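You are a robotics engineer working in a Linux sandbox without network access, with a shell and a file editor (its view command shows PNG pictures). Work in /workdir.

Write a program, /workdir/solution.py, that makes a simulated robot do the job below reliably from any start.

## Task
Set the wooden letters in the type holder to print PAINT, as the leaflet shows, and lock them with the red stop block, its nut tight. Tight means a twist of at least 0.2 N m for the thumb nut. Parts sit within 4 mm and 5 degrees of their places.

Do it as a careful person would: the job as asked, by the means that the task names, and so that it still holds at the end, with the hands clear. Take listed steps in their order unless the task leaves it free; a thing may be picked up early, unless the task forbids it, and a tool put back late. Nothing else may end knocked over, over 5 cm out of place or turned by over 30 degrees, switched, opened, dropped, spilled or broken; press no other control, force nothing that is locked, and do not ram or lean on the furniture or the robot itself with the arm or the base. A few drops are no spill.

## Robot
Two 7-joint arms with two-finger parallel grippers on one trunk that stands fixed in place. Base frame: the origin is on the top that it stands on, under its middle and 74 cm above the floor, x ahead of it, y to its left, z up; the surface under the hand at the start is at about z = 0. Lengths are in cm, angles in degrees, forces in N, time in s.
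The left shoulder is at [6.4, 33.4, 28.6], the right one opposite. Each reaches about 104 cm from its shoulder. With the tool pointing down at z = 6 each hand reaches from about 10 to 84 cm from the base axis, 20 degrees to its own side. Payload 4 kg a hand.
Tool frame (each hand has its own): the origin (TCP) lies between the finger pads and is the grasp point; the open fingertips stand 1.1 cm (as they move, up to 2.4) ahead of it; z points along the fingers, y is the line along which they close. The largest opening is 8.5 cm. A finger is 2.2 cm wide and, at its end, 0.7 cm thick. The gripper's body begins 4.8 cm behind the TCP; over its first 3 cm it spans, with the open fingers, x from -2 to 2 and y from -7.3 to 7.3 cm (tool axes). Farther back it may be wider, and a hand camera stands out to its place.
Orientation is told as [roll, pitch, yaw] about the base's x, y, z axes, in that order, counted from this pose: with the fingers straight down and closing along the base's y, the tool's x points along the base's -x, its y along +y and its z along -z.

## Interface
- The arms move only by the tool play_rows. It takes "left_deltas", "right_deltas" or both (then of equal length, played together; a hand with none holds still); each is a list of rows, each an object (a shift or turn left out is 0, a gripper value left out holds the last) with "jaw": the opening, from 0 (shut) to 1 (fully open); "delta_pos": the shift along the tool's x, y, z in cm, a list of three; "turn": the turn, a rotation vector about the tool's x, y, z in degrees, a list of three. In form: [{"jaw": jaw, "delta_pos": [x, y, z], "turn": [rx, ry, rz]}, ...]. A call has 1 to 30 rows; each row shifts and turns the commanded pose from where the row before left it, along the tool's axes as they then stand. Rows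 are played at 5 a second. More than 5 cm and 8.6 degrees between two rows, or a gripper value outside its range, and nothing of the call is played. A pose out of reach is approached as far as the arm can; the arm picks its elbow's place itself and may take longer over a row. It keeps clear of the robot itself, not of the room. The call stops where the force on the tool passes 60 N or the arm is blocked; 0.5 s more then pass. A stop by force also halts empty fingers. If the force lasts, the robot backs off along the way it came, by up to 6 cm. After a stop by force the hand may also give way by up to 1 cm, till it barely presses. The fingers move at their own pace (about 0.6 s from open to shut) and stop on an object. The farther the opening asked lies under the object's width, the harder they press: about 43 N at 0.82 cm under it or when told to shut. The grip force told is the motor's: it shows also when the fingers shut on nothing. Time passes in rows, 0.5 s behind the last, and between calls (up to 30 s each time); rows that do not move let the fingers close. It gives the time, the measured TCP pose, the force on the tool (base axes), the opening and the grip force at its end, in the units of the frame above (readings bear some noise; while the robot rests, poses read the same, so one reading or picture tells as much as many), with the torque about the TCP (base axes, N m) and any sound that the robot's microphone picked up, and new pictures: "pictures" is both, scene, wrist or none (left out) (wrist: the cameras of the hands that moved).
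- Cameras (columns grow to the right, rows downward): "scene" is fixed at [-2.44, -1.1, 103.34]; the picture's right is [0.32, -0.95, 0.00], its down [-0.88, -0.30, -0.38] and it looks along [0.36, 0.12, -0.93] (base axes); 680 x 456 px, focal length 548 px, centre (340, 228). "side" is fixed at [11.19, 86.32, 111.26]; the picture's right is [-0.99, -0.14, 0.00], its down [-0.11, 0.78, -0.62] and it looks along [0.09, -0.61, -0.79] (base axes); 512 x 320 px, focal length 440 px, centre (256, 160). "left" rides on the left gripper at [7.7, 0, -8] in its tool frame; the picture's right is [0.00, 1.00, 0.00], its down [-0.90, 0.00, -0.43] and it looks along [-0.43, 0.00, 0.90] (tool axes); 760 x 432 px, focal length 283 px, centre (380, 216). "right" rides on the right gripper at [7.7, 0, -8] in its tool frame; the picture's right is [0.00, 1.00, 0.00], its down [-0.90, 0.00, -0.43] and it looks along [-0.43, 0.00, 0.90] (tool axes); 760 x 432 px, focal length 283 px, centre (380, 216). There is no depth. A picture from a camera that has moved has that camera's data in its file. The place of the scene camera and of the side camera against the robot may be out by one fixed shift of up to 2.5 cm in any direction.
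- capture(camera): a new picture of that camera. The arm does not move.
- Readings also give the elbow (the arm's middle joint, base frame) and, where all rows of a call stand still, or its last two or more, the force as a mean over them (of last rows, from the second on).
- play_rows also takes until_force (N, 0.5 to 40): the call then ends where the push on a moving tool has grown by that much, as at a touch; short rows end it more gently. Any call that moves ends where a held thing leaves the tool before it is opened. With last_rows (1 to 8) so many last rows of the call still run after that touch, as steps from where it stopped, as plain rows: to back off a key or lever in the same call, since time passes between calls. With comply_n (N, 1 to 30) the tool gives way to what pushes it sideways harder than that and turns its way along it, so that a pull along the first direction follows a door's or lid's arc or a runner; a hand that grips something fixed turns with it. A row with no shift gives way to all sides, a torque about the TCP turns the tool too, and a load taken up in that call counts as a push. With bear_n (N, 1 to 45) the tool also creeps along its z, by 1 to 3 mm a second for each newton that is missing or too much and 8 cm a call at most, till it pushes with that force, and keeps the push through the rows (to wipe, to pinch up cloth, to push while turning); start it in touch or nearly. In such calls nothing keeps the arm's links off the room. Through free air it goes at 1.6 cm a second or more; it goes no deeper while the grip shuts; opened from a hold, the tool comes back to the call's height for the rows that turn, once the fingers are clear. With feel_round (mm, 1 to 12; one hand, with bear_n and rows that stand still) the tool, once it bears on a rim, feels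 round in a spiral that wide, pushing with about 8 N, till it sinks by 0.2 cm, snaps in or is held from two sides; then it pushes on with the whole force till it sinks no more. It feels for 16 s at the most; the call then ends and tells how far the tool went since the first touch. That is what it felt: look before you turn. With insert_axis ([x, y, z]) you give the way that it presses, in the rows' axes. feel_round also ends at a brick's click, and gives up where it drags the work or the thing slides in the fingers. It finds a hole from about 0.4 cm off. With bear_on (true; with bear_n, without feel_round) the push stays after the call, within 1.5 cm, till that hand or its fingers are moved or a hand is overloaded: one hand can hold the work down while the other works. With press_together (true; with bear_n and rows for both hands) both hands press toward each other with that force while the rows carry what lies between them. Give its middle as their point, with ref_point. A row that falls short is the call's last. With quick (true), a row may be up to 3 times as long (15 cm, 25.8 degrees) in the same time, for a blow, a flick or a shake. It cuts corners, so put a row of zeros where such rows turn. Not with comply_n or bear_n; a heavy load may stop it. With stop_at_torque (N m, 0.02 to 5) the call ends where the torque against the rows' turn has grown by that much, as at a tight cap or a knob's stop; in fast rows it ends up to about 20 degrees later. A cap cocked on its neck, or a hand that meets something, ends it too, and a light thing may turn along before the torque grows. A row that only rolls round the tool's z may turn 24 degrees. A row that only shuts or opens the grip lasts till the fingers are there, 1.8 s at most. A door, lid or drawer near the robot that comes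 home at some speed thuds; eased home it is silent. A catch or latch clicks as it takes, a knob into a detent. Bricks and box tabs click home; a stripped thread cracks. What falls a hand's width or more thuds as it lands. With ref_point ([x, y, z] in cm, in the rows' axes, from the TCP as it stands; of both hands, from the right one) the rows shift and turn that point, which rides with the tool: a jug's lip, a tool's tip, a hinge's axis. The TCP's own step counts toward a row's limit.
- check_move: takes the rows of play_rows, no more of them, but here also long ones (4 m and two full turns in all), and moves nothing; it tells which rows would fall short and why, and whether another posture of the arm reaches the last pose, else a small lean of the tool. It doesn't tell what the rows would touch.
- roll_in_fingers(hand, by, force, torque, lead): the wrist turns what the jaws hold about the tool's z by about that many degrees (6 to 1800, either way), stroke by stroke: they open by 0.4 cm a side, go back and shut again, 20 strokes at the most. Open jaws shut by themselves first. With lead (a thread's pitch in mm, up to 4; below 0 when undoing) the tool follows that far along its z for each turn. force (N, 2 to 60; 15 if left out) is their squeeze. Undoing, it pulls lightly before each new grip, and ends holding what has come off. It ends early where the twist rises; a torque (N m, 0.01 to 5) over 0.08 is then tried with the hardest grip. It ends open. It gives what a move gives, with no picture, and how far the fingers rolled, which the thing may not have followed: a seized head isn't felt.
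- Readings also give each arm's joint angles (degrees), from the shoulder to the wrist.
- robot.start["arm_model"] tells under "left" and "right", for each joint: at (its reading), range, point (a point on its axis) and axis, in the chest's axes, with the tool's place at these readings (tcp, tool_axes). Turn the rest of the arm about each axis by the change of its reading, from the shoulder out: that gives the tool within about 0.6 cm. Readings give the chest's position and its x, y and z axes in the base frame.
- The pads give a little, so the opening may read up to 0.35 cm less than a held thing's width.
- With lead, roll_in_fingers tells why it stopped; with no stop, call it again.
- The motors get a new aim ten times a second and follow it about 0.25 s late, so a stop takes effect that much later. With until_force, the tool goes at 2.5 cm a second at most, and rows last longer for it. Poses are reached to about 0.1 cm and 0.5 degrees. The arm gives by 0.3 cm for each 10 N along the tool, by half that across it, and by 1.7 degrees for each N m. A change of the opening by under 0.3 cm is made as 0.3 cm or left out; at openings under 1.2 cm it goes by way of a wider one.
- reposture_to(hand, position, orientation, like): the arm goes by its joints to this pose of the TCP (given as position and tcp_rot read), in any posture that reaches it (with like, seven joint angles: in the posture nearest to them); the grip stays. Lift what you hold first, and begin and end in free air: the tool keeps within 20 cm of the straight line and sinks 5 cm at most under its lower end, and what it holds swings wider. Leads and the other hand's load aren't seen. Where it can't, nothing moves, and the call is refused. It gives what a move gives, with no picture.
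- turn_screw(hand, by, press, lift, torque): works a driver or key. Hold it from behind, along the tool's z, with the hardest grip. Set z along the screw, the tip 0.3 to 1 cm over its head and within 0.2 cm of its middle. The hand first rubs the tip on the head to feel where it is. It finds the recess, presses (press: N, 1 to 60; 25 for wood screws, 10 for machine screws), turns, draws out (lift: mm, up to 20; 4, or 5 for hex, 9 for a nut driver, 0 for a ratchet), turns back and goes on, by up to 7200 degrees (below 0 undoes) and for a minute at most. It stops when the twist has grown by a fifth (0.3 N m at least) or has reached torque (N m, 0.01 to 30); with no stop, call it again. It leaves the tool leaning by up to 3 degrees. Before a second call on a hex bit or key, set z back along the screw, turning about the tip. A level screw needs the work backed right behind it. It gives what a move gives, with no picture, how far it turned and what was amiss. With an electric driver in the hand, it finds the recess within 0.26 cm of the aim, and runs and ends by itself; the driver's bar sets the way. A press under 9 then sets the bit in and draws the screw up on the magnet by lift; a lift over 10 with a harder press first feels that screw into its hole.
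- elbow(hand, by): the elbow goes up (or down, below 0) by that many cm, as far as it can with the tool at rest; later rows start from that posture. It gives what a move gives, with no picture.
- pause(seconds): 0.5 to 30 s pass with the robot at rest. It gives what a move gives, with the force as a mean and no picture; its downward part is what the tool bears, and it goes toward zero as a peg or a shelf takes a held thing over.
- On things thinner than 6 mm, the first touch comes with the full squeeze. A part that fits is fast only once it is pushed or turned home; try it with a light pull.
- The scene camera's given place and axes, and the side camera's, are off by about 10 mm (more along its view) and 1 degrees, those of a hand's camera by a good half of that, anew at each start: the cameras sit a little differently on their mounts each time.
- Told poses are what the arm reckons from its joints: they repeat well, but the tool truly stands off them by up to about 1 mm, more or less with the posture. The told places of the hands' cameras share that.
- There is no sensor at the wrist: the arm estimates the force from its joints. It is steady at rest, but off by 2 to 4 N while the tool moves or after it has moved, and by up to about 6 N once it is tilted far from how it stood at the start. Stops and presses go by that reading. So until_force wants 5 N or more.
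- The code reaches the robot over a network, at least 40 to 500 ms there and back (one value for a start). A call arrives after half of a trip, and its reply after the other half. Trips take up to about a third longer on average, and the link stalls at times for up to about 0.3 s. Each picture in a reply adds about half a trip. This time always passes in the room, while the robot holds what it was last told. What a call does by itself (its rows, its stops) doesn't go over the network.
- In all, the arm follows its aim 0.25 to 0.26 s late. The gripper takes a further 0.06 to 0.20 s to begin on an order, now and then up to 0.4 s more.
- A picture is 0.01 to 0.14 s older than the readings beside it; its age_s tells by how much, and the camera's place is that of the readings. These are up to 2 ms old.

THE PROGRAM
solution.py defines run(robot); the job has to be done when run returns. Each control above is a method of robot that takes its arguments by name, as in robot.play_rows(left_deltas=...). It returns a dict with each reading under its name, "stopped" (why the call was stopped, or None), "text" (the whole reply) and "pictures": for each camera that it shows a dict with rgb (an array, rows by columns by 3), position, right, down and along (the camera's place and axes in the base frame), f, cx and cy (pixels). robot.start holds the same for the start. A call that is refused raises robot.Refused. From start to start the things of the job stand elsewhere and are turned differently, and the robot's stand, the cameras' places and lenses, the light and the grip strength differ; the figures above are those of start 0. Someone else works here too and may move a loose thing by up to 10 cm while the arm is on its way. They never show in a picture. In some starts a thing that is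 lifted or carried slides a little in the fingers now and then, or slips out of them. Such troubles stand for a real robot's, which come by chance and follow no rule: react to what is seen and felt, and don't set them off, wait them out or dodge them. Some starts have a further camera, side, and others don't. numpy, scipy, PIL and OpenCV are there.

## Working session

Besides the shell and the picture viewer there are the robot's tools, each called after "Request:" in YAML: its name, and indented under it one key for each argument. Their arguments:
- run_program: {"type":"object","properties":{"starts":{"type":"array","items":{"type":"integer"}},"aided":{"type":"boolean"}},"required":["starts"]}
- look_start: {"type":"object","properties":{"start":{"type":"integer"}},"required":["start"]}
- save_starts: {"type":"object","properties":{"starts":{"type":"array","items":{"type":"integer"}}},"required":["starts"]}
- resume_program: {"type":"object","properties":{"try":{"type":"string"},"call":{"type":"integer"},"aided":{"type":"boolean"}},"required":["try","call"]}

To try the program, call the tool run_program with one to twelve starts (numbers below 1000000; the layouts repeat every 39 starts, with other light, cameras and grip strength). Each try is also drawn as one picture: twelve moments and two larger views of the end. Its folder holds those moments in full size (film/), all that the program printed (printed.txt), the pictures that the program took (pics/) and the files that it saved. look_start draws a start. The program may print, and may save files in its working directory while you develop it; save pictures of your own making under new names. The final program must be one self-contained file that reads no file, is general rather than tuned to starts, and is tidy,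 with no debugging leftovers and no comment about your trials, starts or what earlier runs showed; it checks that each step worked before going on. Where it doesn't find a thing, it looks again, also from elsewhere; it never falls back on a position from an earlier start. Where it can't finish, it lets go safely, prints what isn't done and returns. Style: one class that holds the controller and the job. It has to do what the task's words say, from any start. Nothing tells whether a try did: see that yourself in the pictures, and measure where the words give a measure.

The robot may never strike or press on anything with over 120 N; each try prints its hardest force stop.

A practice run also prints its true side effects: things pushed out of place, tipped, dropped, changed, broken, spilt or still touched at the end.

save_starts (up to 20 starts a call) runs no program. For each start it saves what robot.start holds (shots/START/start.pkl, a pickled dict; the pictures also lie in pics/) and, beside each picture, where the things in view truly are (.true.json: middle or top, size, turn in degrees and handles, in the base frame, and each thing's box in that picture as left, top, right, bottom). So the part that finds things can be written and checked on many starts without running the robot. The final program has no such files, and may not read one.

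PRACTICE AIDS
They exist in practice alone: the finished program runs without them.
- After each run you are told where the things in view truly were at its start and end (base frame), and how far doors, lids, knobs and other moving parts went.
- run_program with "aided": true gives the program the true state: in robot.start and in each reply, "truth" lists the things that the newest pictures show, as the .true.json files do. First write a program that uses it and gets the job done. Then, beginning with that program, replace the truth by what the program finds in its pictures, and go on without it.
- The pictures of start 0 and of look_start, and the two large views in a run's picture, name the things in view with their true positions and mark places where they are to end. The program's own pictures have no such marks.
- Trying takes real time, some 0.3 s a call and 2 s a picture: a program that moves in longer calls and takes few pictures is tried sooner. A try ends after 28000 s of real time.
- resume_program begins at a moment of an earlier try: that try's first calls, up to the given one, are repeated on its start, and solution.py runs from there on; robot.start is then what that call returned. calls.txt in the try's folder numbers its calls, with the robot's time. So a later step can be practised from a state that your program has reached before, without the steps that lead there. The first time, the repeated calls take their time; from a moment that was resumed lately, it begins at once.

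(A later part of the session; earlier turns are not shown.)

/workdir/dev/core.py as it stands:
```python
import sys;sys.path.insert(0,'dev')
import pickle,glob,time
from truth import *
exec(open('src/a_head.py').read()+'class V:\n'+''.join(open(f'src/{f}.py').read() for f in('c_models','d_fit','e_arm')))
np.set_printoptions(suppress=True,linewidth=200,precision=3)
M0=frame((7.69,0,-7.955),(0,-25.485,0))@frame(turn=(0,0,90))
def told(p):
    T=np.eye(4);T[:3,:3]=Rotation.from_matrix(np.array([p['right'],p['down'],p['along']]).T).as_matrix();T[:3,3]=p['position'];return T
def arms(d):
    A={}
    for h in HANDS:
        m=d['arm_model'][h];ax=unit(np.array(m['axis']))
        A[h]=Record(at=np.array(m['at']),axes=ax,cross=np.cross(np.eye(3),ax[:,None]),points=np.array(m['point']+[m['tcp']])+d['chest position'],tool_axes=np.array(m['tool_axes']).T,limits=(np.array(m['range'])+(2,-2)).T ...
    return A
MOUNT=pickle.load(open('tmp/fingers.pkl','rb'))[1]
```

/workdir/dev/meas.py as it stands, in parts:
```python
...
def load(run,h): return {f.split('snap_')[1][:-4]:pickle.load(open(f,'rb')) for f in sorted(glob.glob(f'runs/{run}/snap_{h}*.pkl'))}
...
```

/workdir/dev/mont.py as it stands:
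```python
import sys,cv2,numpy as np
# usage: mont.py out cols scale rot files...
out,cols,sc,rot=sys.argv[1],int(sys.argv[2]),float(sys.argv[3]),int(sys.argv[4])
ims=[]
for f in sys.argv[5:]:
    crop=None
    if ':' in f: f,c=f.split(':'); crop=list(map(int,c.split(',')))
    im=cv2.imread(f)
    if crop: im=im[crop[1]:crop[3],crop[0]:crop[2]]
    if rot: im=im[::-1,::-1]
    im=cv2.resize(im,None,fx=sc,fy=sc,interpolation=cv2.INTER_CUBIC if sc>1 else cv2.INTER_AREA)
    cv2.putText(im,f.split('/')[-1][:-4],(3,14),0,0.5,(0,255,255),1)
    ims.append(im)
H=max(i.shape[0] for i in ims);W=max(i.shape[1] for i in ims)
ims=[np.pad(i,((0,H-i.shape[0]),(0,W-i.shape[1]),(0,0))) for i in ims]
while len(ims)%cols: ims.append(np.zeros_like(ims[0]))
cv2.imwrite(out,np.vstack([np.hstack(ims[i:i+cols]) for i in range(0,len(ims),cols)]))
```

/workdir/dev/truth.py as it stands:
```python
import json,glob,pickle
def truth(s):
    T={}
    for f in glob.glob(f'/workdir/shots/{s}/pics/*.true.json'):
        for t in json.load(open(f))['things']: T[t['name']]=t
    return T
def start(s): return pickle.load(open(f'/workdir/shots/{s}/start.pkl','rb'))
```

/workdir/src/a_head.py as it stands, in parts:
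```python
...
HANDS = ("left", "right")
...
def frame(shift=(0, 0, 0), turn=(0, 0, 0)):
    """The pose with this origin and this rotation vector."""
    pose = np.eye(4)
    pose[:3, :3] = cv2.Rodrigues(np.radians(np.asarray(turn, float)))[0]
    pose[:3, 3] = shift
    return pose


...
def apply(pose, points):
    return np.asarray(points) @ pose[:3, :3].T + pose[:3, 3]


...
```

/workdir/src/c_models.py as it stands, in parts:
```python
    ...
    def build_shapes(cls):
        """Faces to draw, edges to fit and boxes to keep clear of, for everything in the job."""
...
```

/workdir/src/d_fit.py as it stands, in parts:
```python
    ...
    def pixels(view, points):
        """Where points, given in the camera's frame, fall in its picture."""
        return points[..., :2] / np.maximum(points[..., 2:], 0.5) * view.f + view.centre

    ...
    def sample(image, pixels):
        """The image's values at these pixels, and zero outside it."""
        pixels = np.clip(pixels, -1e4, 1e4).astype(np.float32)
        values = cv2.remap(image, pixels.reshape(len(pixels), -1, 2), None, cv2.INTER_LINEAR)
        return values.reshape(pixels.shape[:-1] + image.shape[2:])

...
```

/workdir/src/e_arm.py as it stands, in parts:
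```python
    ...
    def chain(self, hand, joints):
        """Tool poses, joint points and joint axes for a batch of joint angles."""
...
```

View /workdir/start0/pics/000_scene.png

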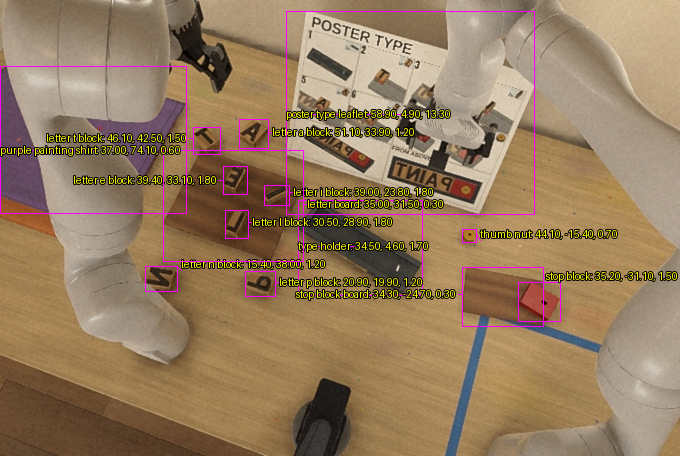

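View /workdir/tmp/sheet0.png

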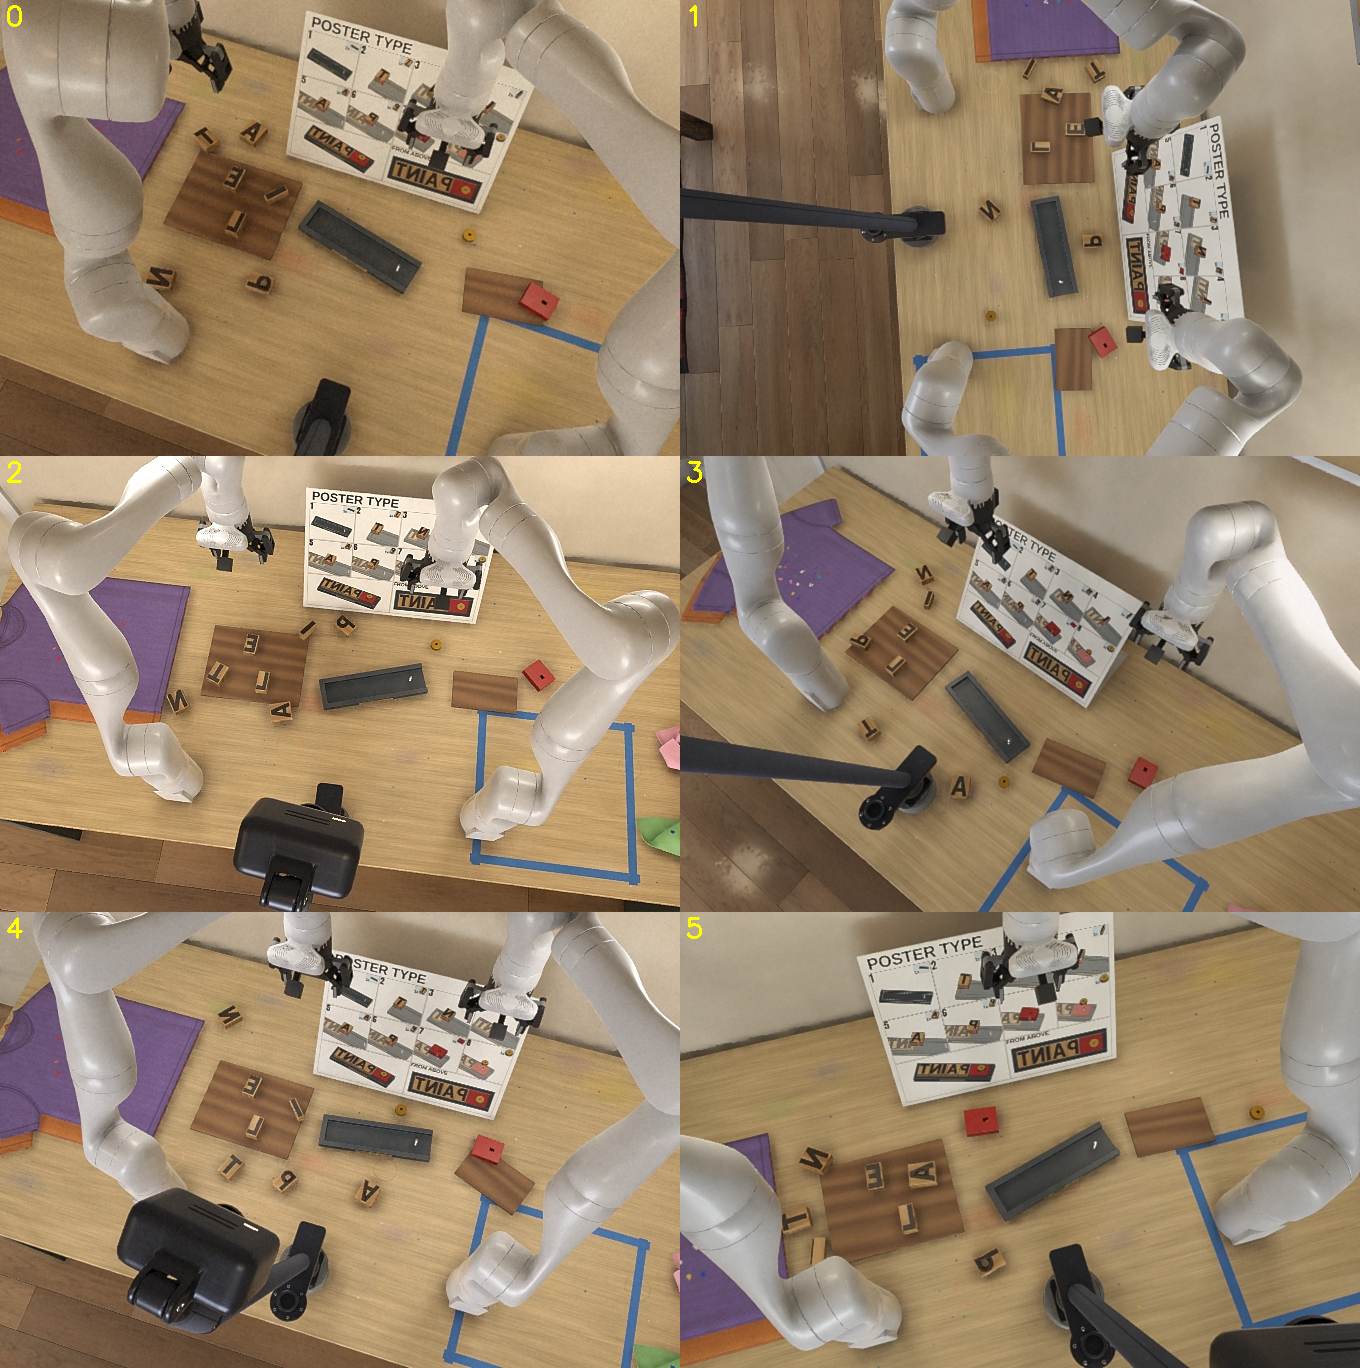

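```bash
cd /workdir && python -c "
import sys;sys.path.insert(0,'dev')
from truth import *
T=truth(0)
for k,v in T.items(): print(k,v)
d=start(0);print(d.keys());print({k:(v if k!='rgb' else v.shape) for k,v in d['pictures']['scene'].items()})
print(d['text'][:1500])
"; ls shots/0/pics
```

```text
type holder {'name': 'type holder', 'centre': [34.5, 4.6, 1.7], 'size': [24.4, 7.2, 3.4], 'yaw': -104.0, 'tilt': 0, 'foot_top_z': [0.0, 3.4], 'box': [0, 18, 190, 134]}
letter t block {'name': 'letter t block', 'centre': [46.1, 42.5, 1.5], 'size': [3.4, 4.8, 2.3], 'yaw': -28.0, 'tilt': 8, 'foot_top_z': [0.0, 3.0], 'box': [387, 154, 434, 198]}
letter n block {'name': 'letter n block', 'centre': [15.4, 38.0, 1.2], 'size': [3.7, 4.8, 2.3], 'yaw': -170.0, 'tilt': 0, 'foot_top_z': [0.0, 2.3]}
letter i block {'name': 'letter i block', 'centre': [39.0, 23.8, 1.8], 'size': [1.5, 4.8, 2.3], 'yaw': 49.0, 'tilt': 0, 'foot_top_z': [0.6, 2.9], 'box': [231, 95, 270, 139]}
letter a block {'name': 'letter a block', 'centre': [51.1, 33.9, 1.2], 'size': [4.0, 4.8, 2.3], 'yaw': -105.0, 'tilt': 0, 'foot_top_z': [0.0, 2.3], 'box': [326, 189, 363, 233]}
letter p block {'name': 'letter p block', 'centre': [20.9, 19.9, 1.2], 'size': [3.2, 4.8, 2.3], 'yaw': -178.0, 'tilt': 0, 'foot_top_z': [0.0, 2.3]}
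stop block {'name': 'stop block', 'centre': [35.2, -31.1, 1.5], 'size': [6.0, 4.8, 1.8], 'yaw': -105.0, 'tilt': 0, 'foot_top_z': [0.6, 2.4]}
thumb nut {'name': 'thumb nut', 'centre': [44.1, -15.4, 0.7], 'size': [2.6, 2.6, 1.4], 'yaw': -163.0, 'tilt': 0, 'foot_top_z': [0.0, 1.4]}
poster type leaflet {'name': 'poster type leaflet', 'centre': [58.9, 4.9, 13.3], 'size': [42.0, 19.3, 26.5], 'yaw': -89.0, 'tilt': 0, 'foot_top_z': [0.0, 26.5], 'box': [0, 195, 302, 432]}
letter e block {'name': 'letter e block', 'centre': [39.4, 33.1, 1.8], 'size': [2.9, 4.8, 2.3], 'yaw': -93.0, 'tilt': 0, 'foot_top_z': [0.6, 2.9], 'box': [317, 98, 345, 144]}
letter board {'name': 'letter board', 'centre': [35.0, 31.5, 0.3], 'size': [23.0, 18.0, 0.6], 'yaw': -90.0, 'tilt': 0, 'foot_top_z': [0.0, 0.6], 'box': [195, 0, 423, 158]}
letter l block {'name': 'letter l block', 'centre': [30.5, 28.9, 1.8], 'size': [2.6, 4.8, 2.3], 'yaw': -92.0, 'tilt': 0, 'foot_top_z': [0.6, 2.9], 'box': [265, 0, 301, 58]}
stop block board {'name': 'stop block board', 'centre': [34.3, -24.7, 0.3], 'size': [15.0, 9.0, 0.6], 'yaw': -81.0, 'tilt': 0, 'foot_top_z': [0.0, 0.6]}
purple painting shirt {'name': 'purple painting shirt', 'centre': [37.0, 74.1, 0.6], 'corners': [[11.8, 85.5, 0.8], [20.3, 51.0, 0.8], [53.6, 51.0, 0.3], [62.1, 85.5, 0.3]], 'top_z': 1.4, 'own_corners': [[20.3, 51.0, 0.8], [53.6, 51.0, 0.3], [62.1, 85.5, 0.3], [11.8, 85.5, 0.8]], 'lies_open': 1.0, 'neck': [37.0, 94.4, 0.6], 'box': [466, 0, 760, 278]}
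dict_keys(['stopped', 'text', 't', 'left_position', 'left_tcp_rot', 'left_wrist_force', 'left_wrist_torque', 'left_gripper_width', 'left_grasp_force', 'left_joint angles', 'left_elbow', 'right_position', 'right_tcp_rot', 'right_wrist_force', 'right_wrist_torque', 'right_gripper_width', 'right_grasp_force', 'right_joint angles', 'right_elbow', 'chest position', 'chest axes', 'pictures', 'arm_model'])
{'position': array([ -2.44,  -1.1 , 103.34]), 'right': array([ 0.319 , -0.9478,  0.    ]), 'down': array([-0.8777, -0.2954, -0.3773]), 'along': array([ 0.3576,  0.1204, -0.9261]), 'f': 548.1, 'cx': 340.0, 'cy': 228.0, 'age_s': 0.032, 'rgb': (456, 680, 3)}
t: 0.0
left_position: [43.43, 38.3, 27.56]
left_tcp_rot: [0.1, -0.1, 0.0]
left_wrist_force: [0.0, 0.0, 0.0]
left_wrist_torque: [0.0, 0.0, 0.0]
left_gripper_width: 8.53
left_grasp_force: 0.1
left_joint angles: [42.3, 18.6, 66.8, 101.1, -17.9, 72.1, -150.9]
left_elbow: [17.0, 24.31, 68.31]
right_position: [45.83, -3.9, 24.89]
right_tcp_rot: [0.1, 0.0, 0.0]
right_wrist_force: [0.0, 0.0, 0.0]
right_wrist_torque: [0.0, 0.0, 0.0]
right_gripper_width: 8.53
right_grasp_force: 0.1
right_joint angles: [25.3, 28.9, -17.2, 80.6, 8.6, 71.8, 136.9]
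right_elbow: [24.51, -24.9, 65.51]
chest position: [-0.01, -0.0, 28.59]
chest axes: [[1.0, 0.0004, 0.0], [-0.0004, 1.0, 0.0], [0.0, 0.0, 1.0]]
000_left.json
000_left.png
000_left.true.json
000_right.json
000_right.png
000_right.true.json
000_scene.json
000_scene.png
000_scene.true.json
000_side.json
000_side.png
000_side.true.json
```

```bash
cd /workdir && cat dev/fingerfit.py | head -60; python - <<'E'
exec(open('dev/core.py').read())
d=start(0)
for h in HANDS:
    m=d['arm_model'][h];print(h,m['range'])
v=V();v.arms=arms(d)
for h in HANDS:
    for q in ([0,0,0,0,0,0,0],[0,30,0,90,0,60,0],[30,30,0,90,0,60,0],[0,30,0,90,0,60,30],[0,30,30,90,0,60,0]):
        T,P,A=v.chain(h,q);print(h,q,T[0,:3,3],T[0,:3,0],T[0,:3,2],P[0,3],P[0,5])
s=pickle.load(open('runs/003_start0/snap_3.pkl','rb'));print(s['truth'] if not isinstance(s['truth'],list) else s['truth'][:2])
E
ls runs/*/
```

```text
import sys;sys.path.insert(0,'dev')
import pickle,glob
from truth import *
src=open('src/a_head.py').read()+'class V:\n'+open('src/c_models.py').read()+open('src/d_fit.py').read()
exec(src)
np.set_printoptions(suppress=True,linewidth=200,precision=3)
M0=frame((7.69,0,-7.955),(0,-25.485,0))@frame(turn=(0,0,90))
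D=pickle.load(open('tmp/shape.pkl','rb'))
Mr=M0@frame(D['r0'][:3],np.degrees(D['r0'][3:]))
def bp(X,Y,ax,val):
    d=Mr[:3,:3]@[(20+X/4-380)/283,(250+Y/4-216)/283,1];return Mr[:3,3]+d*(val-Mr[ax,3])/d[ax]
segs=[((922,88),(982,87),0,1.0),((996,105),(1013,200),1,-4.265),((1003,255),(888,515),1,-4.265),((815,177),(682,356),0,.7),
((655,375),(605,398),0,1.8),((545,448),(440,475),0,.75),((395,443),(355,444),0,1.3),((325,453),(260,487),0,1.3),((215,527),(40,715),0,1.3),((815,585),(860,716),0,1.9),((1105,677),(1215,677),0,2.5)]
L=np.array([[bp(*a,ax,v),bp(*b,ax,v)] for a,b,ax,v in segs]);L[3:9]=L[3:9,::-1].copy();L0=L.copy()
def outline(L):
    n=unit(np.cross(L[:,1]-L[:,0],L.mean(1)-M0[:3,3]));return np.concatenate([L,n[:,None]],1)
def mkview(p,h):
    T=np.eye(4);T[:3,:3]=Rotation.from_matrix(np.array([p['right'],p['down'],p['along']]).T).as_matrix();T[:3,3]=p['position']
    cl=np.ones((432,760),np.float32);cl[255:,:310]=0;cl[255:,450:]=0;cl[395:]=0
    return Record(rgb=p['rgb'].astype(np.float32),f=283.,centre=np.array([379.5,215.5]),camera=h,carrier=T@inv(M0),clear=cl)
N={'type holder':'holder','stop block':'stop','thumb nut':'nut',**{f'letter {c.lower()} block':c for c in WIDTH}}
def tposes(ts): return {N[t['name']]:frame([*t['centre'][:2],t['foot_top_z'][0]],(0,0,t['yaw'])) for t in ts if t['name'] in N and not t['tilt']}
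G={}
for s in range(39):
    for h in HANDS: G[f'{h}{s}']=[(mkview(start(s)['pictures'][h],f'{h}{s}'),tposes(truth(s).values()))]
for h in HANDS:
    for f in glob.glob(f'runs/004_start32/snap_{h}*'):
        s=pickle.load(open(f,'rb'));G[h+'32'].append((mkview(s['pic'],h+'32'),tposes(s['truth'])))
for i in (6,7,8,9,11,12,13):
    s=pickle.load(open(f'runs/003_start0/snap_{i}.pkl','rb'));G['right0'].append((mkview(s['pic'],'right0'),tposes(s['truth'])))
v=V();FINGER_OUTLINE[:]=outline(L).tolist();v.shapes=v.build_shapes()
v.mount={k:M0.copy() for k in G};v.calibrated={k:False for k in G};v.finger_views={k:[G[k][0][0]] for k in G}
if __name__=='__main__':
  for k in G: v.calibrate(k)
  print([k for k in G if not v.calibrated[k]])
  vec=lambda k:np.r_[(inv(M0)@v.mount[k])[:3,3],turn_of(inv(M0)@v.mount[k])]
  K=list(G);nL=L.size
  for win in (8,8,6,5,4,3,3,2,2,2):
    n=nL+6*len(K);H=np.zeros((n,n));g=np.zeros(n);rf=[];rt=[]
    for ki,k in enumerate(K):
        ii=nL+6*ki+np.arange(6)
        for vi,(view,T) in enumerate(G[k]):
            Hv=np.zeros((6,6));gv=np.zeros(6)
            for name,P in T.items():
                if norm(P[:2,3]-v.eye(view)[:2,3])>1.2*v.eye(view)[2,3]: continue
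                pts,gain,off,w=v.match_edges(name,P,view,win,{})
                if len(pts)<20: continue
                J=-np.c_[gain,np.radians(np.cross(pts,gain))];e=v.eye(view);gw=gain@e[:3,:3].T
                Jt=np.c_[gw[:,:2],np.radians(np.cross(apply(e,pts)-P[:3,3],gw))[:,2]]
                w=2*w/(1+(off/(win/3))**2);A=np.c_[J,Jt];h=A.T@(A*w[:,None]);b=A.T@(w*off);h[6:,6:]+=np.diag([1/.03**2,1/.03**2,1/.3**2])
                S=h[:6,6:]@inv(h[6:,6:]);Hv+=h[:6,:6]-S@h[6:,:6];gv+=b[:6]-S@b[6:];rt.append(off)
            S=Hv@inv(Hv+np.diag([1/.035**2]*3+[1/.05**2]*3))
            H[np.ix_(ii,ii)]+=Hv-S@Hv;g[ii]+=gv-S@gv
            if vi>4: continue
            O=outline(L)
            for si in range(len(L)):
                for side in(1,-1):
                    m=np.array([1,side,1]);sh=Record(spacing=.25,edges=[]);a,b,nn=O[si]*m;V.add_edge(sh,a,b,(nn,-nn),'dark');sh.edges=np.array(sh.edges);v.shapes['fingers']=sh
                    pts,gain,off,w=v.match_edges('fingers',view.carrier,view,win,{})
                    if not len(pts): continue
left [[-175.0, 175.0], [-126.0, 126.0], [-175.0, 175.0], [2.0, 145.0], [-175.0, 175.0], [-117.0, 117.0], [-175.0, 175.0]]
right [[-175.0, 175.0], [-126.0, 126.0], [-175.0, 175.0], [2.0, 145.0], [-175.0, 175.0], [-117.0, 117.0], [-175.0, 175.0]]
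left [0, 0, 0, 0, 0, 0, 0] [  5.979  32.852 133.045] [-1.  0. -0.] [-0. -0.  1.] [ 5.994 33.535 70.665] [  5.986  32.882 102.095]
left [0, 30, 0, 90, 0, 60, 0] [54.261 32.85  18.367] [1. 0. 0.] [ 0. -0. -1.] [27.031 33.534 65.025] [54.254 32.88  49.317]
left [30, 30, 0, 90, 0, 60, 0] [47.719  8.734 18.367] [ 0.866 -0.5    0.   ] [ 0. -0. -1.] [24.479 22.942 65.025] [47.728  8.764 49.317]
left [0, 30, 0, 90, 0, 60, 30] [54.257 32.849 18.367] [ 0.866 -0.5    0.   ] [ 0. -0. -1.] [27.031 33.534 65.025] [54.254 32.88  49.317]
left [0, 30, 30, 90, 0, 60, 0] [49.388 56.485 21.179] [0.9   0.433 0.058] [-0.058  0.25  -0.967] [27.306 33.621 64.866] [51.165 48.771 51.1  ]
right [0, 0, 0, 0, 0, 0, 0] [  5.975 -32.859 133.062] [-1. -0. -0.] [-0. -0.  1.] [  5.983 -33.538  70.669] [  5.984 -32.888 102.112]
right [0, 30, 0, 90, 0, 60, 0] [ 54.263 -32.86   18.363] [ 1. -0.  0.] [ 0.  0. -1.] [ 27.024 -33.54   65.035] [ 54.254 -32.891  49.313]
right [30, 30, 0, 90, 0, 60, 0] [47.726 -8.743 18.363] [0.866 0.5   0.   ] [ 0.  0. -1.] [ 24.476 -22.95   65.035] [47.733 -8.774 49.313]
right [0, 30, 0, 90, 0, 60, 30] [ 54.26  -32.859  18.363] [0.866 0.5   0.   ] [ 0.  0. -1.] [ 27.024 -33.54   65.035] [ 54.254 -32.891  49.313]
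right [0, 30, 30, 90, 0, 60, 0] [ 49.388 -56.498  21.177] [ 0.9   -0.433  0.058] [-0.058 -0.25  -0.967] [ 27.3   -33.622  64.875] [ 51.162 -48.782  51.098]
[{'name': 'type holder', 'centre': [34.5, 4.6, 1.7], 'size': [24.4, 7.2, 3.4], 'yaw': -104.0, 'tilt': 0, 'foot_top_z': [0.0, 3.4]}, {'name': 'letter t block', 'centre': [46.1, 42.5, 1.5], 'size': [3.4, 4.8, 2.3], 'yaw': -28.0, 'tilt': 8, 'foot_top_z': [0.0, 3.0]}]
runs/003_start0/:
calls.txt
film
film.png
pics
printed.txt
snap_1.pkl
snap_10.pkl
snap_11.pkl
snap_12.pkl
snap_13.pkl
snap_14.pkl
snap_15.pkl
snap_16.pkl
snap_17.pkl
snap_18.pkl
snap_2.pkl
snap_3.pkl
snap_4.pkl
snap_5.pkl
snap_6.pkl
snap_7.pkl
snap_8.pkl
snap_9.pkl
solution.py

runs/004_start32/:
calls.txt
film
film.png
pics
printed.txt
snap_left_letter_e_block_0.pkl
snap_left_letter_e_block_1.pkl
snap_left_letter_e_block_2.pkl
snap_left_letter_i_block_0.pkl
snap_left_letter_i_block_1.pkl
snap_left_letter_i_block_2.pkl
snap_left_letter_l_block_0.pkl
snap_left_letter_l_block_1.pkl
snap_left_letter_l_block_2.pkl
snap_left_letter_n_block_0.pkl
snap_left_letter_n_block_1.pkl
snap_left_letter_n_block_2.pkl
snap_left_letter_t_block_0.pkl
snap_left_letter_t_block_1.pkl
snap_left_letter_t_block_2.pkl
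snap_left_type_holder_0.pkl
snap_left_type_holder_1.pkl
snap_left_type_holder_2.pkl
snap_right_letter_a_block_0.pkl
snap_right_letter_a_block_1.pkl
snap_right_letter_a_block_2.pkl
snap_right_letter_p_block_0.pkl
snap_right_letter_p_block_1.pkl
snap_right_letter_p_block_2.pkl
snap_right_stop_block_0.pkl
snap_right_stop_block_1.pkl
snap_right_stop_block_2.pkl
snap_right_thumb_nut_0.pkl
snap_right_thumb_nut_1.pkl
snap_right_thumb_nut_2.pkl
snap_right_type_holder_0.pkl
snap_right_type_holder_1.pkl
snap_right_type_holder_2.pkl
solution.py

runs/005_start0/:
calls.txt
film
film.png
pics
printed.txt
snap_jaw0.3.pkl
snap_jaw0.3.png
snap_jaw0.565.pkl
snap_jaw0.565.png
snap_jaw0.75.pkl
snap_jaw0.75.png
snap_jaw0.pkl
snap_jaw0.png
snap_jaw1.pkl
snap_jaw1.png
snap_stop_grip.pkl
snap_stop_grip.png
snap_stop_high.pkl
snap_stop_high.png
snap_stop_hover.pkl
snap_stop_hover.png
snap_stop_in.pkl
snap_stop_in.png
snap_stop_pre.pkl
snap_stop_pre.png
solution.py

runs/006_start0/:
calls.txt
film
film.png
pics
printed.txt
snap_nut_grip.pkl
snap_nut_hover.pkl
snap_nut_pre.pkl
solution.py

runs/007_start0/:
calls.txt
film
film.png
pics
printed.txt
solution.py
```

```bash
cd /workdir && python dev/mont.py tmp/a.png 2 1 0 shots/0/pics/000_left.png shots/0/pics/000_right.png shots/5/pics/000_left.png shots/8/pics/000_right.png shots/23/pics/000_right.png shots/24/pics/000_left.png; python - <<'E'
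exec(open('dev/core.py').read())
for i in range(1,19):
    s=pickle.load(open(f'runs/003_start0/snap_{i}.pkl','rb'));p=s['pic'];rgb=p['rgb'].astype(float)+1
    a=np.log(rgb[...,0]/rgb[...,1]);b=np.log(rgb[...,1]/rgb[...,2]);m=(abs(a-.22)<.08)&(abs(b-.4)<.15)&(rgb[...,0]>80)
    print(i,p['position'],p['along'],m.mean().round(2),np.median(rgb[m],0),rgb.mean((0,1)))
E
```

```text
1 [31.71  5.01 27.72] [ 0.868 -0.005 -0.497] 0.29 [160. 130.  89.] [144.141 124.024 100.571]
2 [42.27 11.92 26.75] [ 0.871  0.    -0.491] 0.11 [148. 120.  81.] [140.326 124.455 107.465]
3 [42.3  -2.93 26.66] [ 0.873  0.006 -0.488] 0.11 [162. 131.  88.] [149.776 132.87  114.567]
4 [40.11 -3.05 20.38] [ 0.773  0.002 -0.635] 0.31 [154. 125.  86.] [135.116 116.171  95.107]
5 [40.22 11.84 20.41] [ 0.77   0.001 -0.638] 0.3 [151. 122.  84.] [134.481 115.534  95.051]
6 [34.31  4.68 20.8 ] [ 0.001  0.001 -1.   ] 0.56 [143. 116.  80.] [111.52   89.961  64.934]
7 [22.04  7.79 13.65] [ 0.693 -0.173 -0.7  ] 0.5 [149. 120.  83.] [117.409  95.139  70.161]
8 [25.74 -2.38 15.2 ] [ 0.421 -0.107 -0.901] 0.58 [154. 126.  86.] [119.04   97.392  72.043]
9 [ 29.63 -15.81  12.94] [ 0.171  0.692 -0.701] 0.64 [153. 124.  86.] [128.616 105.062  76.396]
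10 [44.28  2.21 22.61] [-0.393  0.141 -0.909] 0.58 [155. 124.  85.] [125.59  101.27   73.804]
11 [ 42.62 -15.47  16.74] [ 0.095  0.004 -0.996] 0.57 [142. 114.  78.] [113.383  88.494  63.52 ]
12 [ 33.7  -31.16  17.93] [ 0.095  0.004 -0.996] 0.7 [152. 122.  82.] [128.626 102.287  72.651]
13 [ 25.27 -31.15  14.23] [ 0.619  0.002 -0.785] 0.66 [163. 132.  90.] [133.274 107.294  77.828]
14 [38.88 23.79 19.07] [ 0.009  0.003 -1.   ] 0.36 [195. 147.  96.] [152.059 111.524  75.818]
15 [29.91 31.75 13.88] [ 0.538 -0.464 -0.704] 0.27 [199. 152. 101.] [152.181 110.304  75.501]
16 [28.7  31.55 13.94] [ 0.567 -0.428 -0.704] 0.25 [186. 142.  94.] [141.218 101.895  69.382]
17 [28.16 31.81 14.05] [ 0.533 -0.464 -0.707] 0.27 [197. 150. 100.] [150.415 108.448  73.733]
18 [ -2.44  -1.1  103.34] [ 0.358  0.12  -0.926] 0.5 [165. 132.  87.] [154.356 129.195  97.486]
```

View /workdir/tmp/a.png

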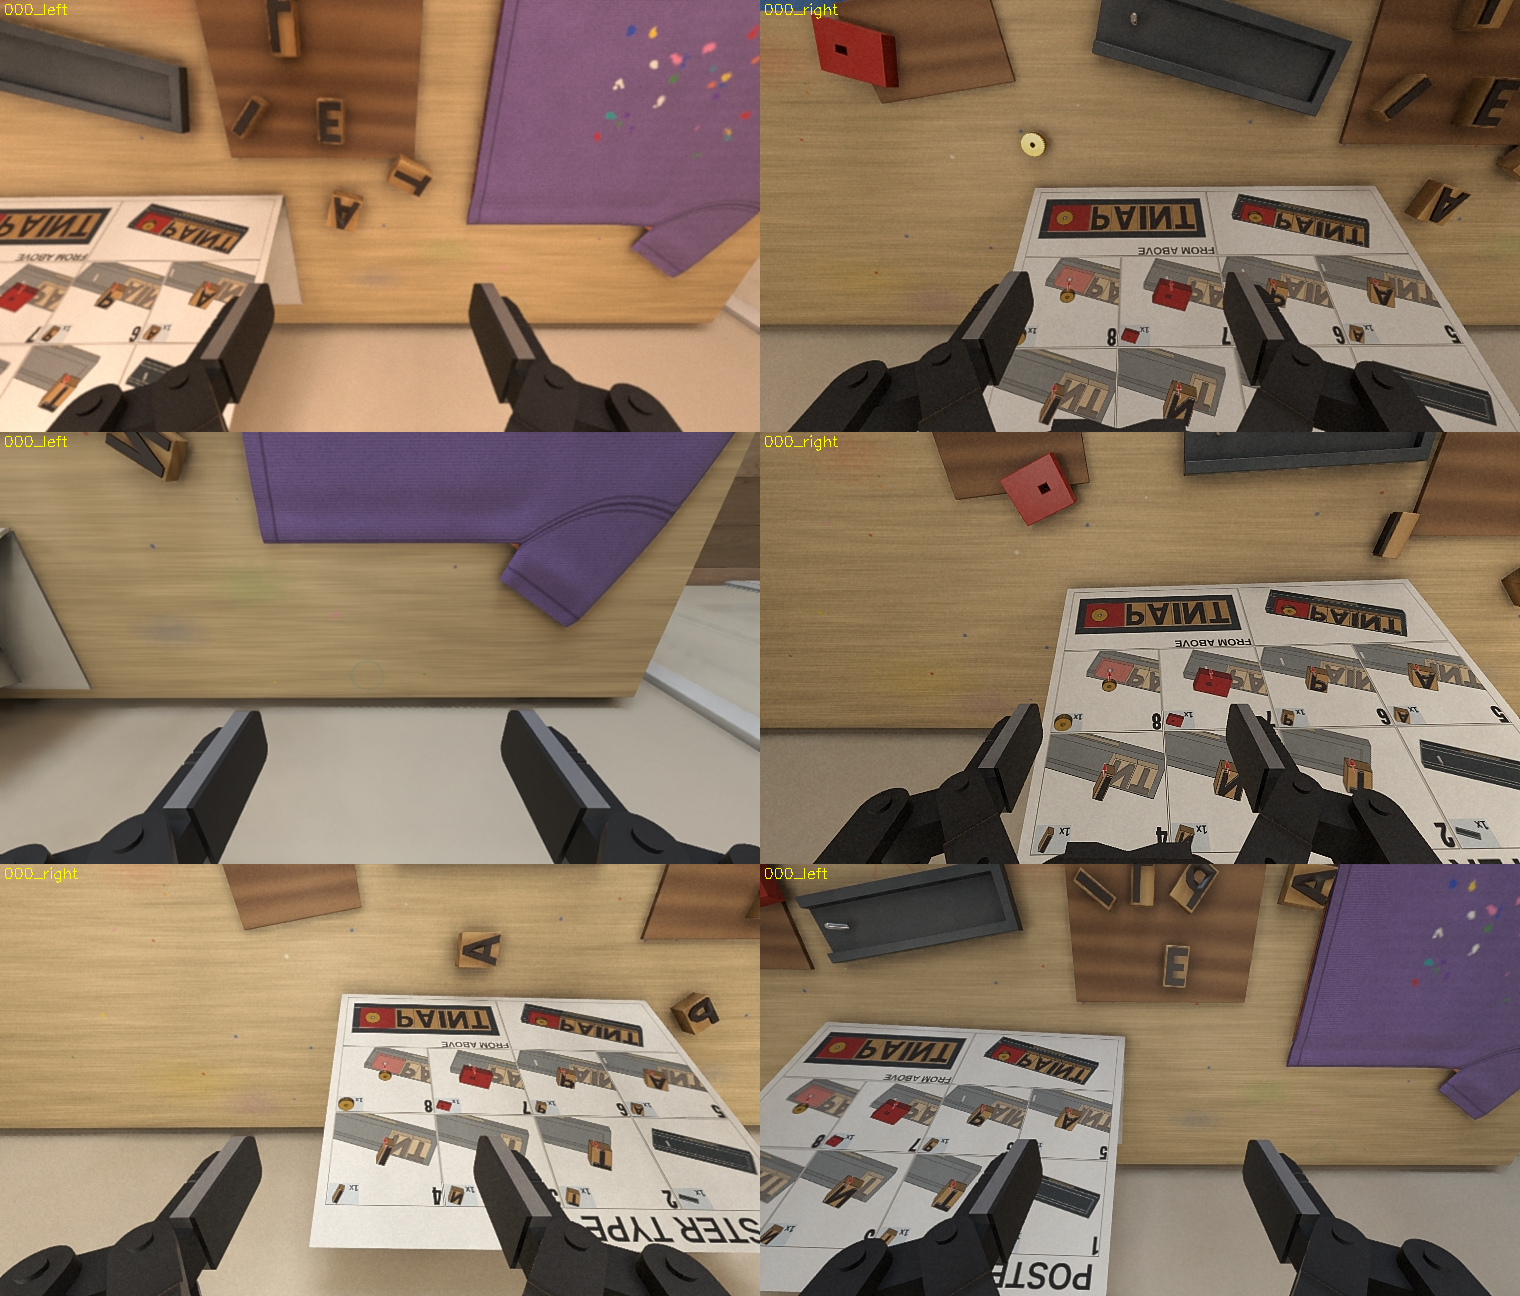

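```bash
cd /workdir && cat > dev/leaf.py <<'E'
exec(open('dev/core.py').read())
v=V();v.shapes=v.build_shapes();v.mount=MOUNT
acc=[];res=[]
for s in range(39):
    d=start(s);t=truth(s)['poster type leaflet']
    for h in HANDS:
        p=d['pictures'][h]
        cl=np.ones((432,760),np.float32);cl[255:,:310]=0;cl[255:,450:]=0;cl[395:]=0
        view=Record(rgb=p['rgb'].astype(np.float32),f=283.,centre=np.array([379.5,215.5]),camera=f'{h}{s}',carrier=told(p)@inv(M0),clear=cl)
        B=frame([*t['centre'][:2],0],(0,0,t['yaw']))
        P=B@frame((0,-9.65,0),(63.2,0,0))
        at=v.pixels(view,apply(inv(v.eye(view))@P,[(-21,1,0),(21,1,0),(0,29,0)]))
        if not (np.abs(at[:2]-view.centre)<view.centre).all(): continue
        Q,q=v.fit('leaflet',P,[view],(1,1,1,3,3,3),reach=8)
        D=inv(B)@Q;print(s,h,round(q,2),D[:3,3],Rotation.from_matrix(D[:3,:3]).as_euler('xyz',degrees=True),at[2])
        g=np.mgrid[29.7:0:-.04,-21:21:.04];pts=np.dstack([g[1],g[0],0*g[0]])
        px=v.pixels(view,apply(inv(v.eye(view))@Q,pts));im=v.sample(view.rgb,px);m=v.sample(cl,px)>.99
        im[~m]=np.nan;acc.append(im.astype(np.float16))
im=np.nanmedian(np.array(acc[:14],np.float32),0);cv2.imwrite('tmp/a.png',np.nan_to_num(im)[...,::-1].astype(np.uint8))
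E
python dev/leaf.py 2>/dev/null
```

```text
0 right 1.0 [-0.026 -9.663  0.498] [60.21   0.232 -0.345] [512.773 520.935]
1 left 1.0 [-0.124 -9.645  0.599] [59.971 -0.005 -0.263] [140.383 467.364]
1 right 1.0 [ 0.03  -9.621  0.547] [60.164 -0.004 -0.266] [686.407 495.893]
2 right 1.0 [-0.262 -9.778  0.615] [60.17   0.639 -0.158] [460.968 440.391]
3 left 1.0 [ 0.006 -9.74   0.662] [59.887 -0.16  -0.016] [156.802 382.401]
4 left 1.0 [-0.056 -9.715  0.558] [60.027 -0.048  0.094] [131.646 346.618]
4 right 1.0 [ 0.1   -9.598  0.426] [59.915 -0.024  0.026] [618.396 360.922]
5 right 1.0 [-0.059 -9.749  0.557] [59.934  0.052  0.227] [464.476 496.596]
6 left 1.0 [ 0.067 -9.664  0.573] [60.017 -0.029  0.34 ] [367.439 379.816]
7 left 1.0 [ 0.01  -9.685  0.569] [60.192  0.09   0.424] [152.093 480.353]
7 right 1.0 [-0.033 -9.473  0.101] [60.879  0.996  0.668] [726.519 443.86 ]
8 left 1.0 [ 0.085 -9.433  0.229] [60.742 -0.598 -0.663] [ 50.634 466.076]
8 right 1.0 [-0.093 -9.6    0.397] [60.016  0.11  -0.337] [575.573 451.281]
9 left 1.0 [-0.057 -9.597  0.433] [62.695 -0.588 -0.348] [218.769 583.315]
9 right 1.0 [ 0.017 -9.47   0.057] [60.682  0.995  0.514] [663.806 468.92 ]
10 left 1.0 [-0.1   -9.711  0.698] [60.528  0.01  -0.026] [ 43.339 596.429]
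10 right 1.0 [-0.001 -9.626  0.008] [60.599  1.16   0.456] [652.945 417.044]
11 right 1.0 [-0.012 -9.709  0.482] [60.23   0.045 -0.133] [374.083 458.452]
12 left 1.0 [-0.102 -9.722  0.582] [60.111  0.012  0.059] [306.214 471.723]
13 right 1.0 [ 0.001 -9.64   0.534] [60.053  0.008  0.1  ] [440.297 399.697]
14 left 1.0 [ 0.065 -9.419  0.188] [61.668 -0.709 -0.63 ] [110.161 508.242]
14 right 1.0 [-0.051 -9.628  0.52 ] [60.203  0.197 -0.303] [530.382 446.576]
15 left 1.0 [ 0.097 -9.467  0.202] [62.366 -0.792 -0.002] [  8.478 558.853]
16 right 1.0 [-0.168 -9.649  0.49 ] [60.339 -0.073 -0.08 ] [359.684 423.566]
17 right 1.0 [-0.131 -9.664  0.565] [62.749  0.012 -0.244] [391.773 503.688]
18 left 1.0 [-0.132 -9.649  0.562] [60.149 -0.051 -0.344] [ 94.125 488.302]
18 right 1.0 [-0.002 -9.643  0.547] [60.247 -0.109 -0.196] [530.089 400.934]
19 left 1.0 [ 0.037 -9.406  0.142] [60.89  -1.213 -0.377] [108.421 434.932]
19 right 1.0 [ 0.164 -9.59   0.446] [60.028  0.01   0.081] [580.818 404.34 ]
20 left 1.0 [ 0.094 -9.496  0.144] [61.047 -1.19  -0.723] [ 36.886 379.68 ]
20 right 1.0 [-0.126 -9.688  0.461] [59.95   0.026 -0.394] [589.614 379.244]
```

View /workdir/tmp/a.png

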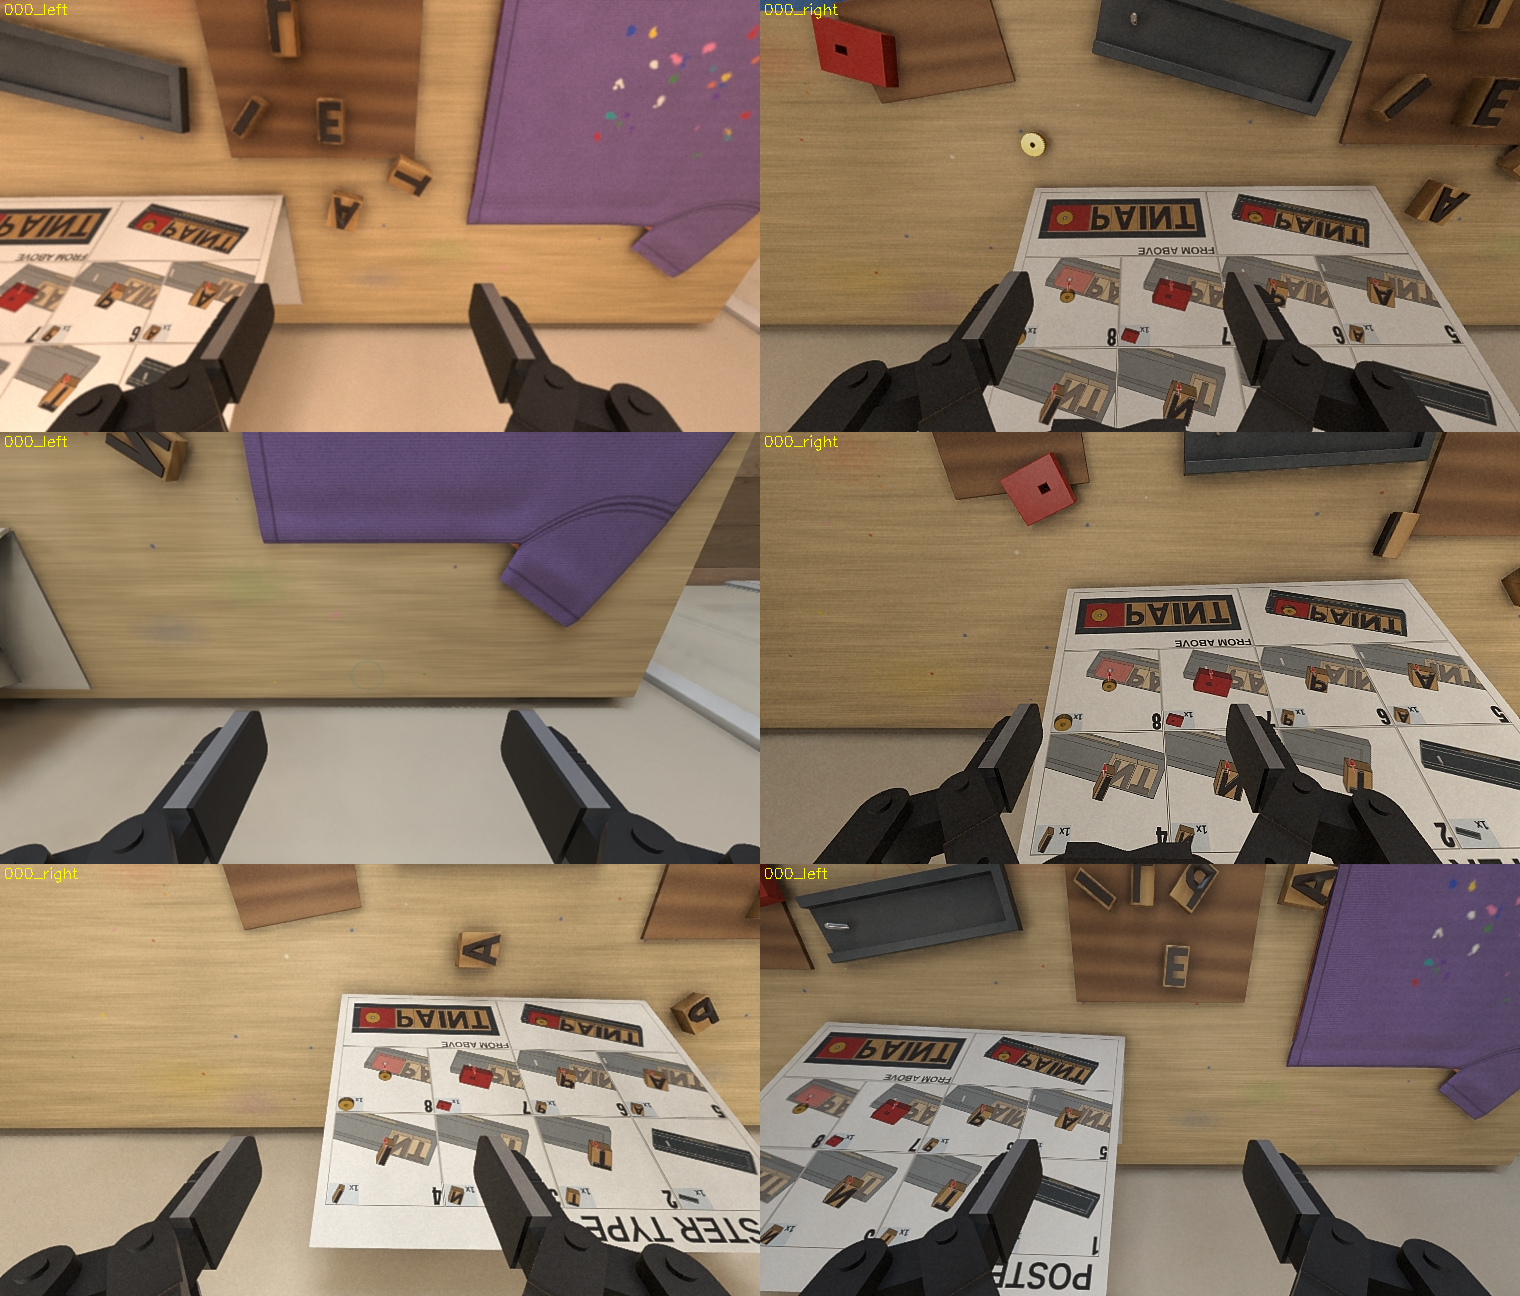

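```bash
cd /workdir && sed -i "s/t=truth(s)\['poster type leaflet'\]/t=truth(s).get('poster type leaflet')\n    if not t: print('none',s);continue/; s/frame((0,-9.65,0),(63.2,0,0))/frame((0,-9.65,0.55),(60,0,0))/; s/(1,1,1,3,3,3)/(1,1,.05,.2,.2,3)/" dev/leaf.py && python dev/leaf.py 2>&1 | tail -5
```

```text
36 right 1.0 [ 0.164 -9.665  0.544] [59.945 -0.095  0.34 ] [604.691 417.738]
37 left 1.0 [ 0.027 -9.561  0.56 ] [60.013 -0.025 -0.006] [200.032 431.573]
37 right 1.0 [-0.205 -9.523  0.551] [60.01  -0.001  0.085] [664.896 414.905]
38 left 1.0 [ 0.012 -9.631  0.55 ] [60.003  0.008 -0.42 ] [ -2.015 413.26 ]
38 right 1.0 [-0.057 -9.708  0.52 ] [59.946 -0.092 -0.447] [483.208 421.313]
```

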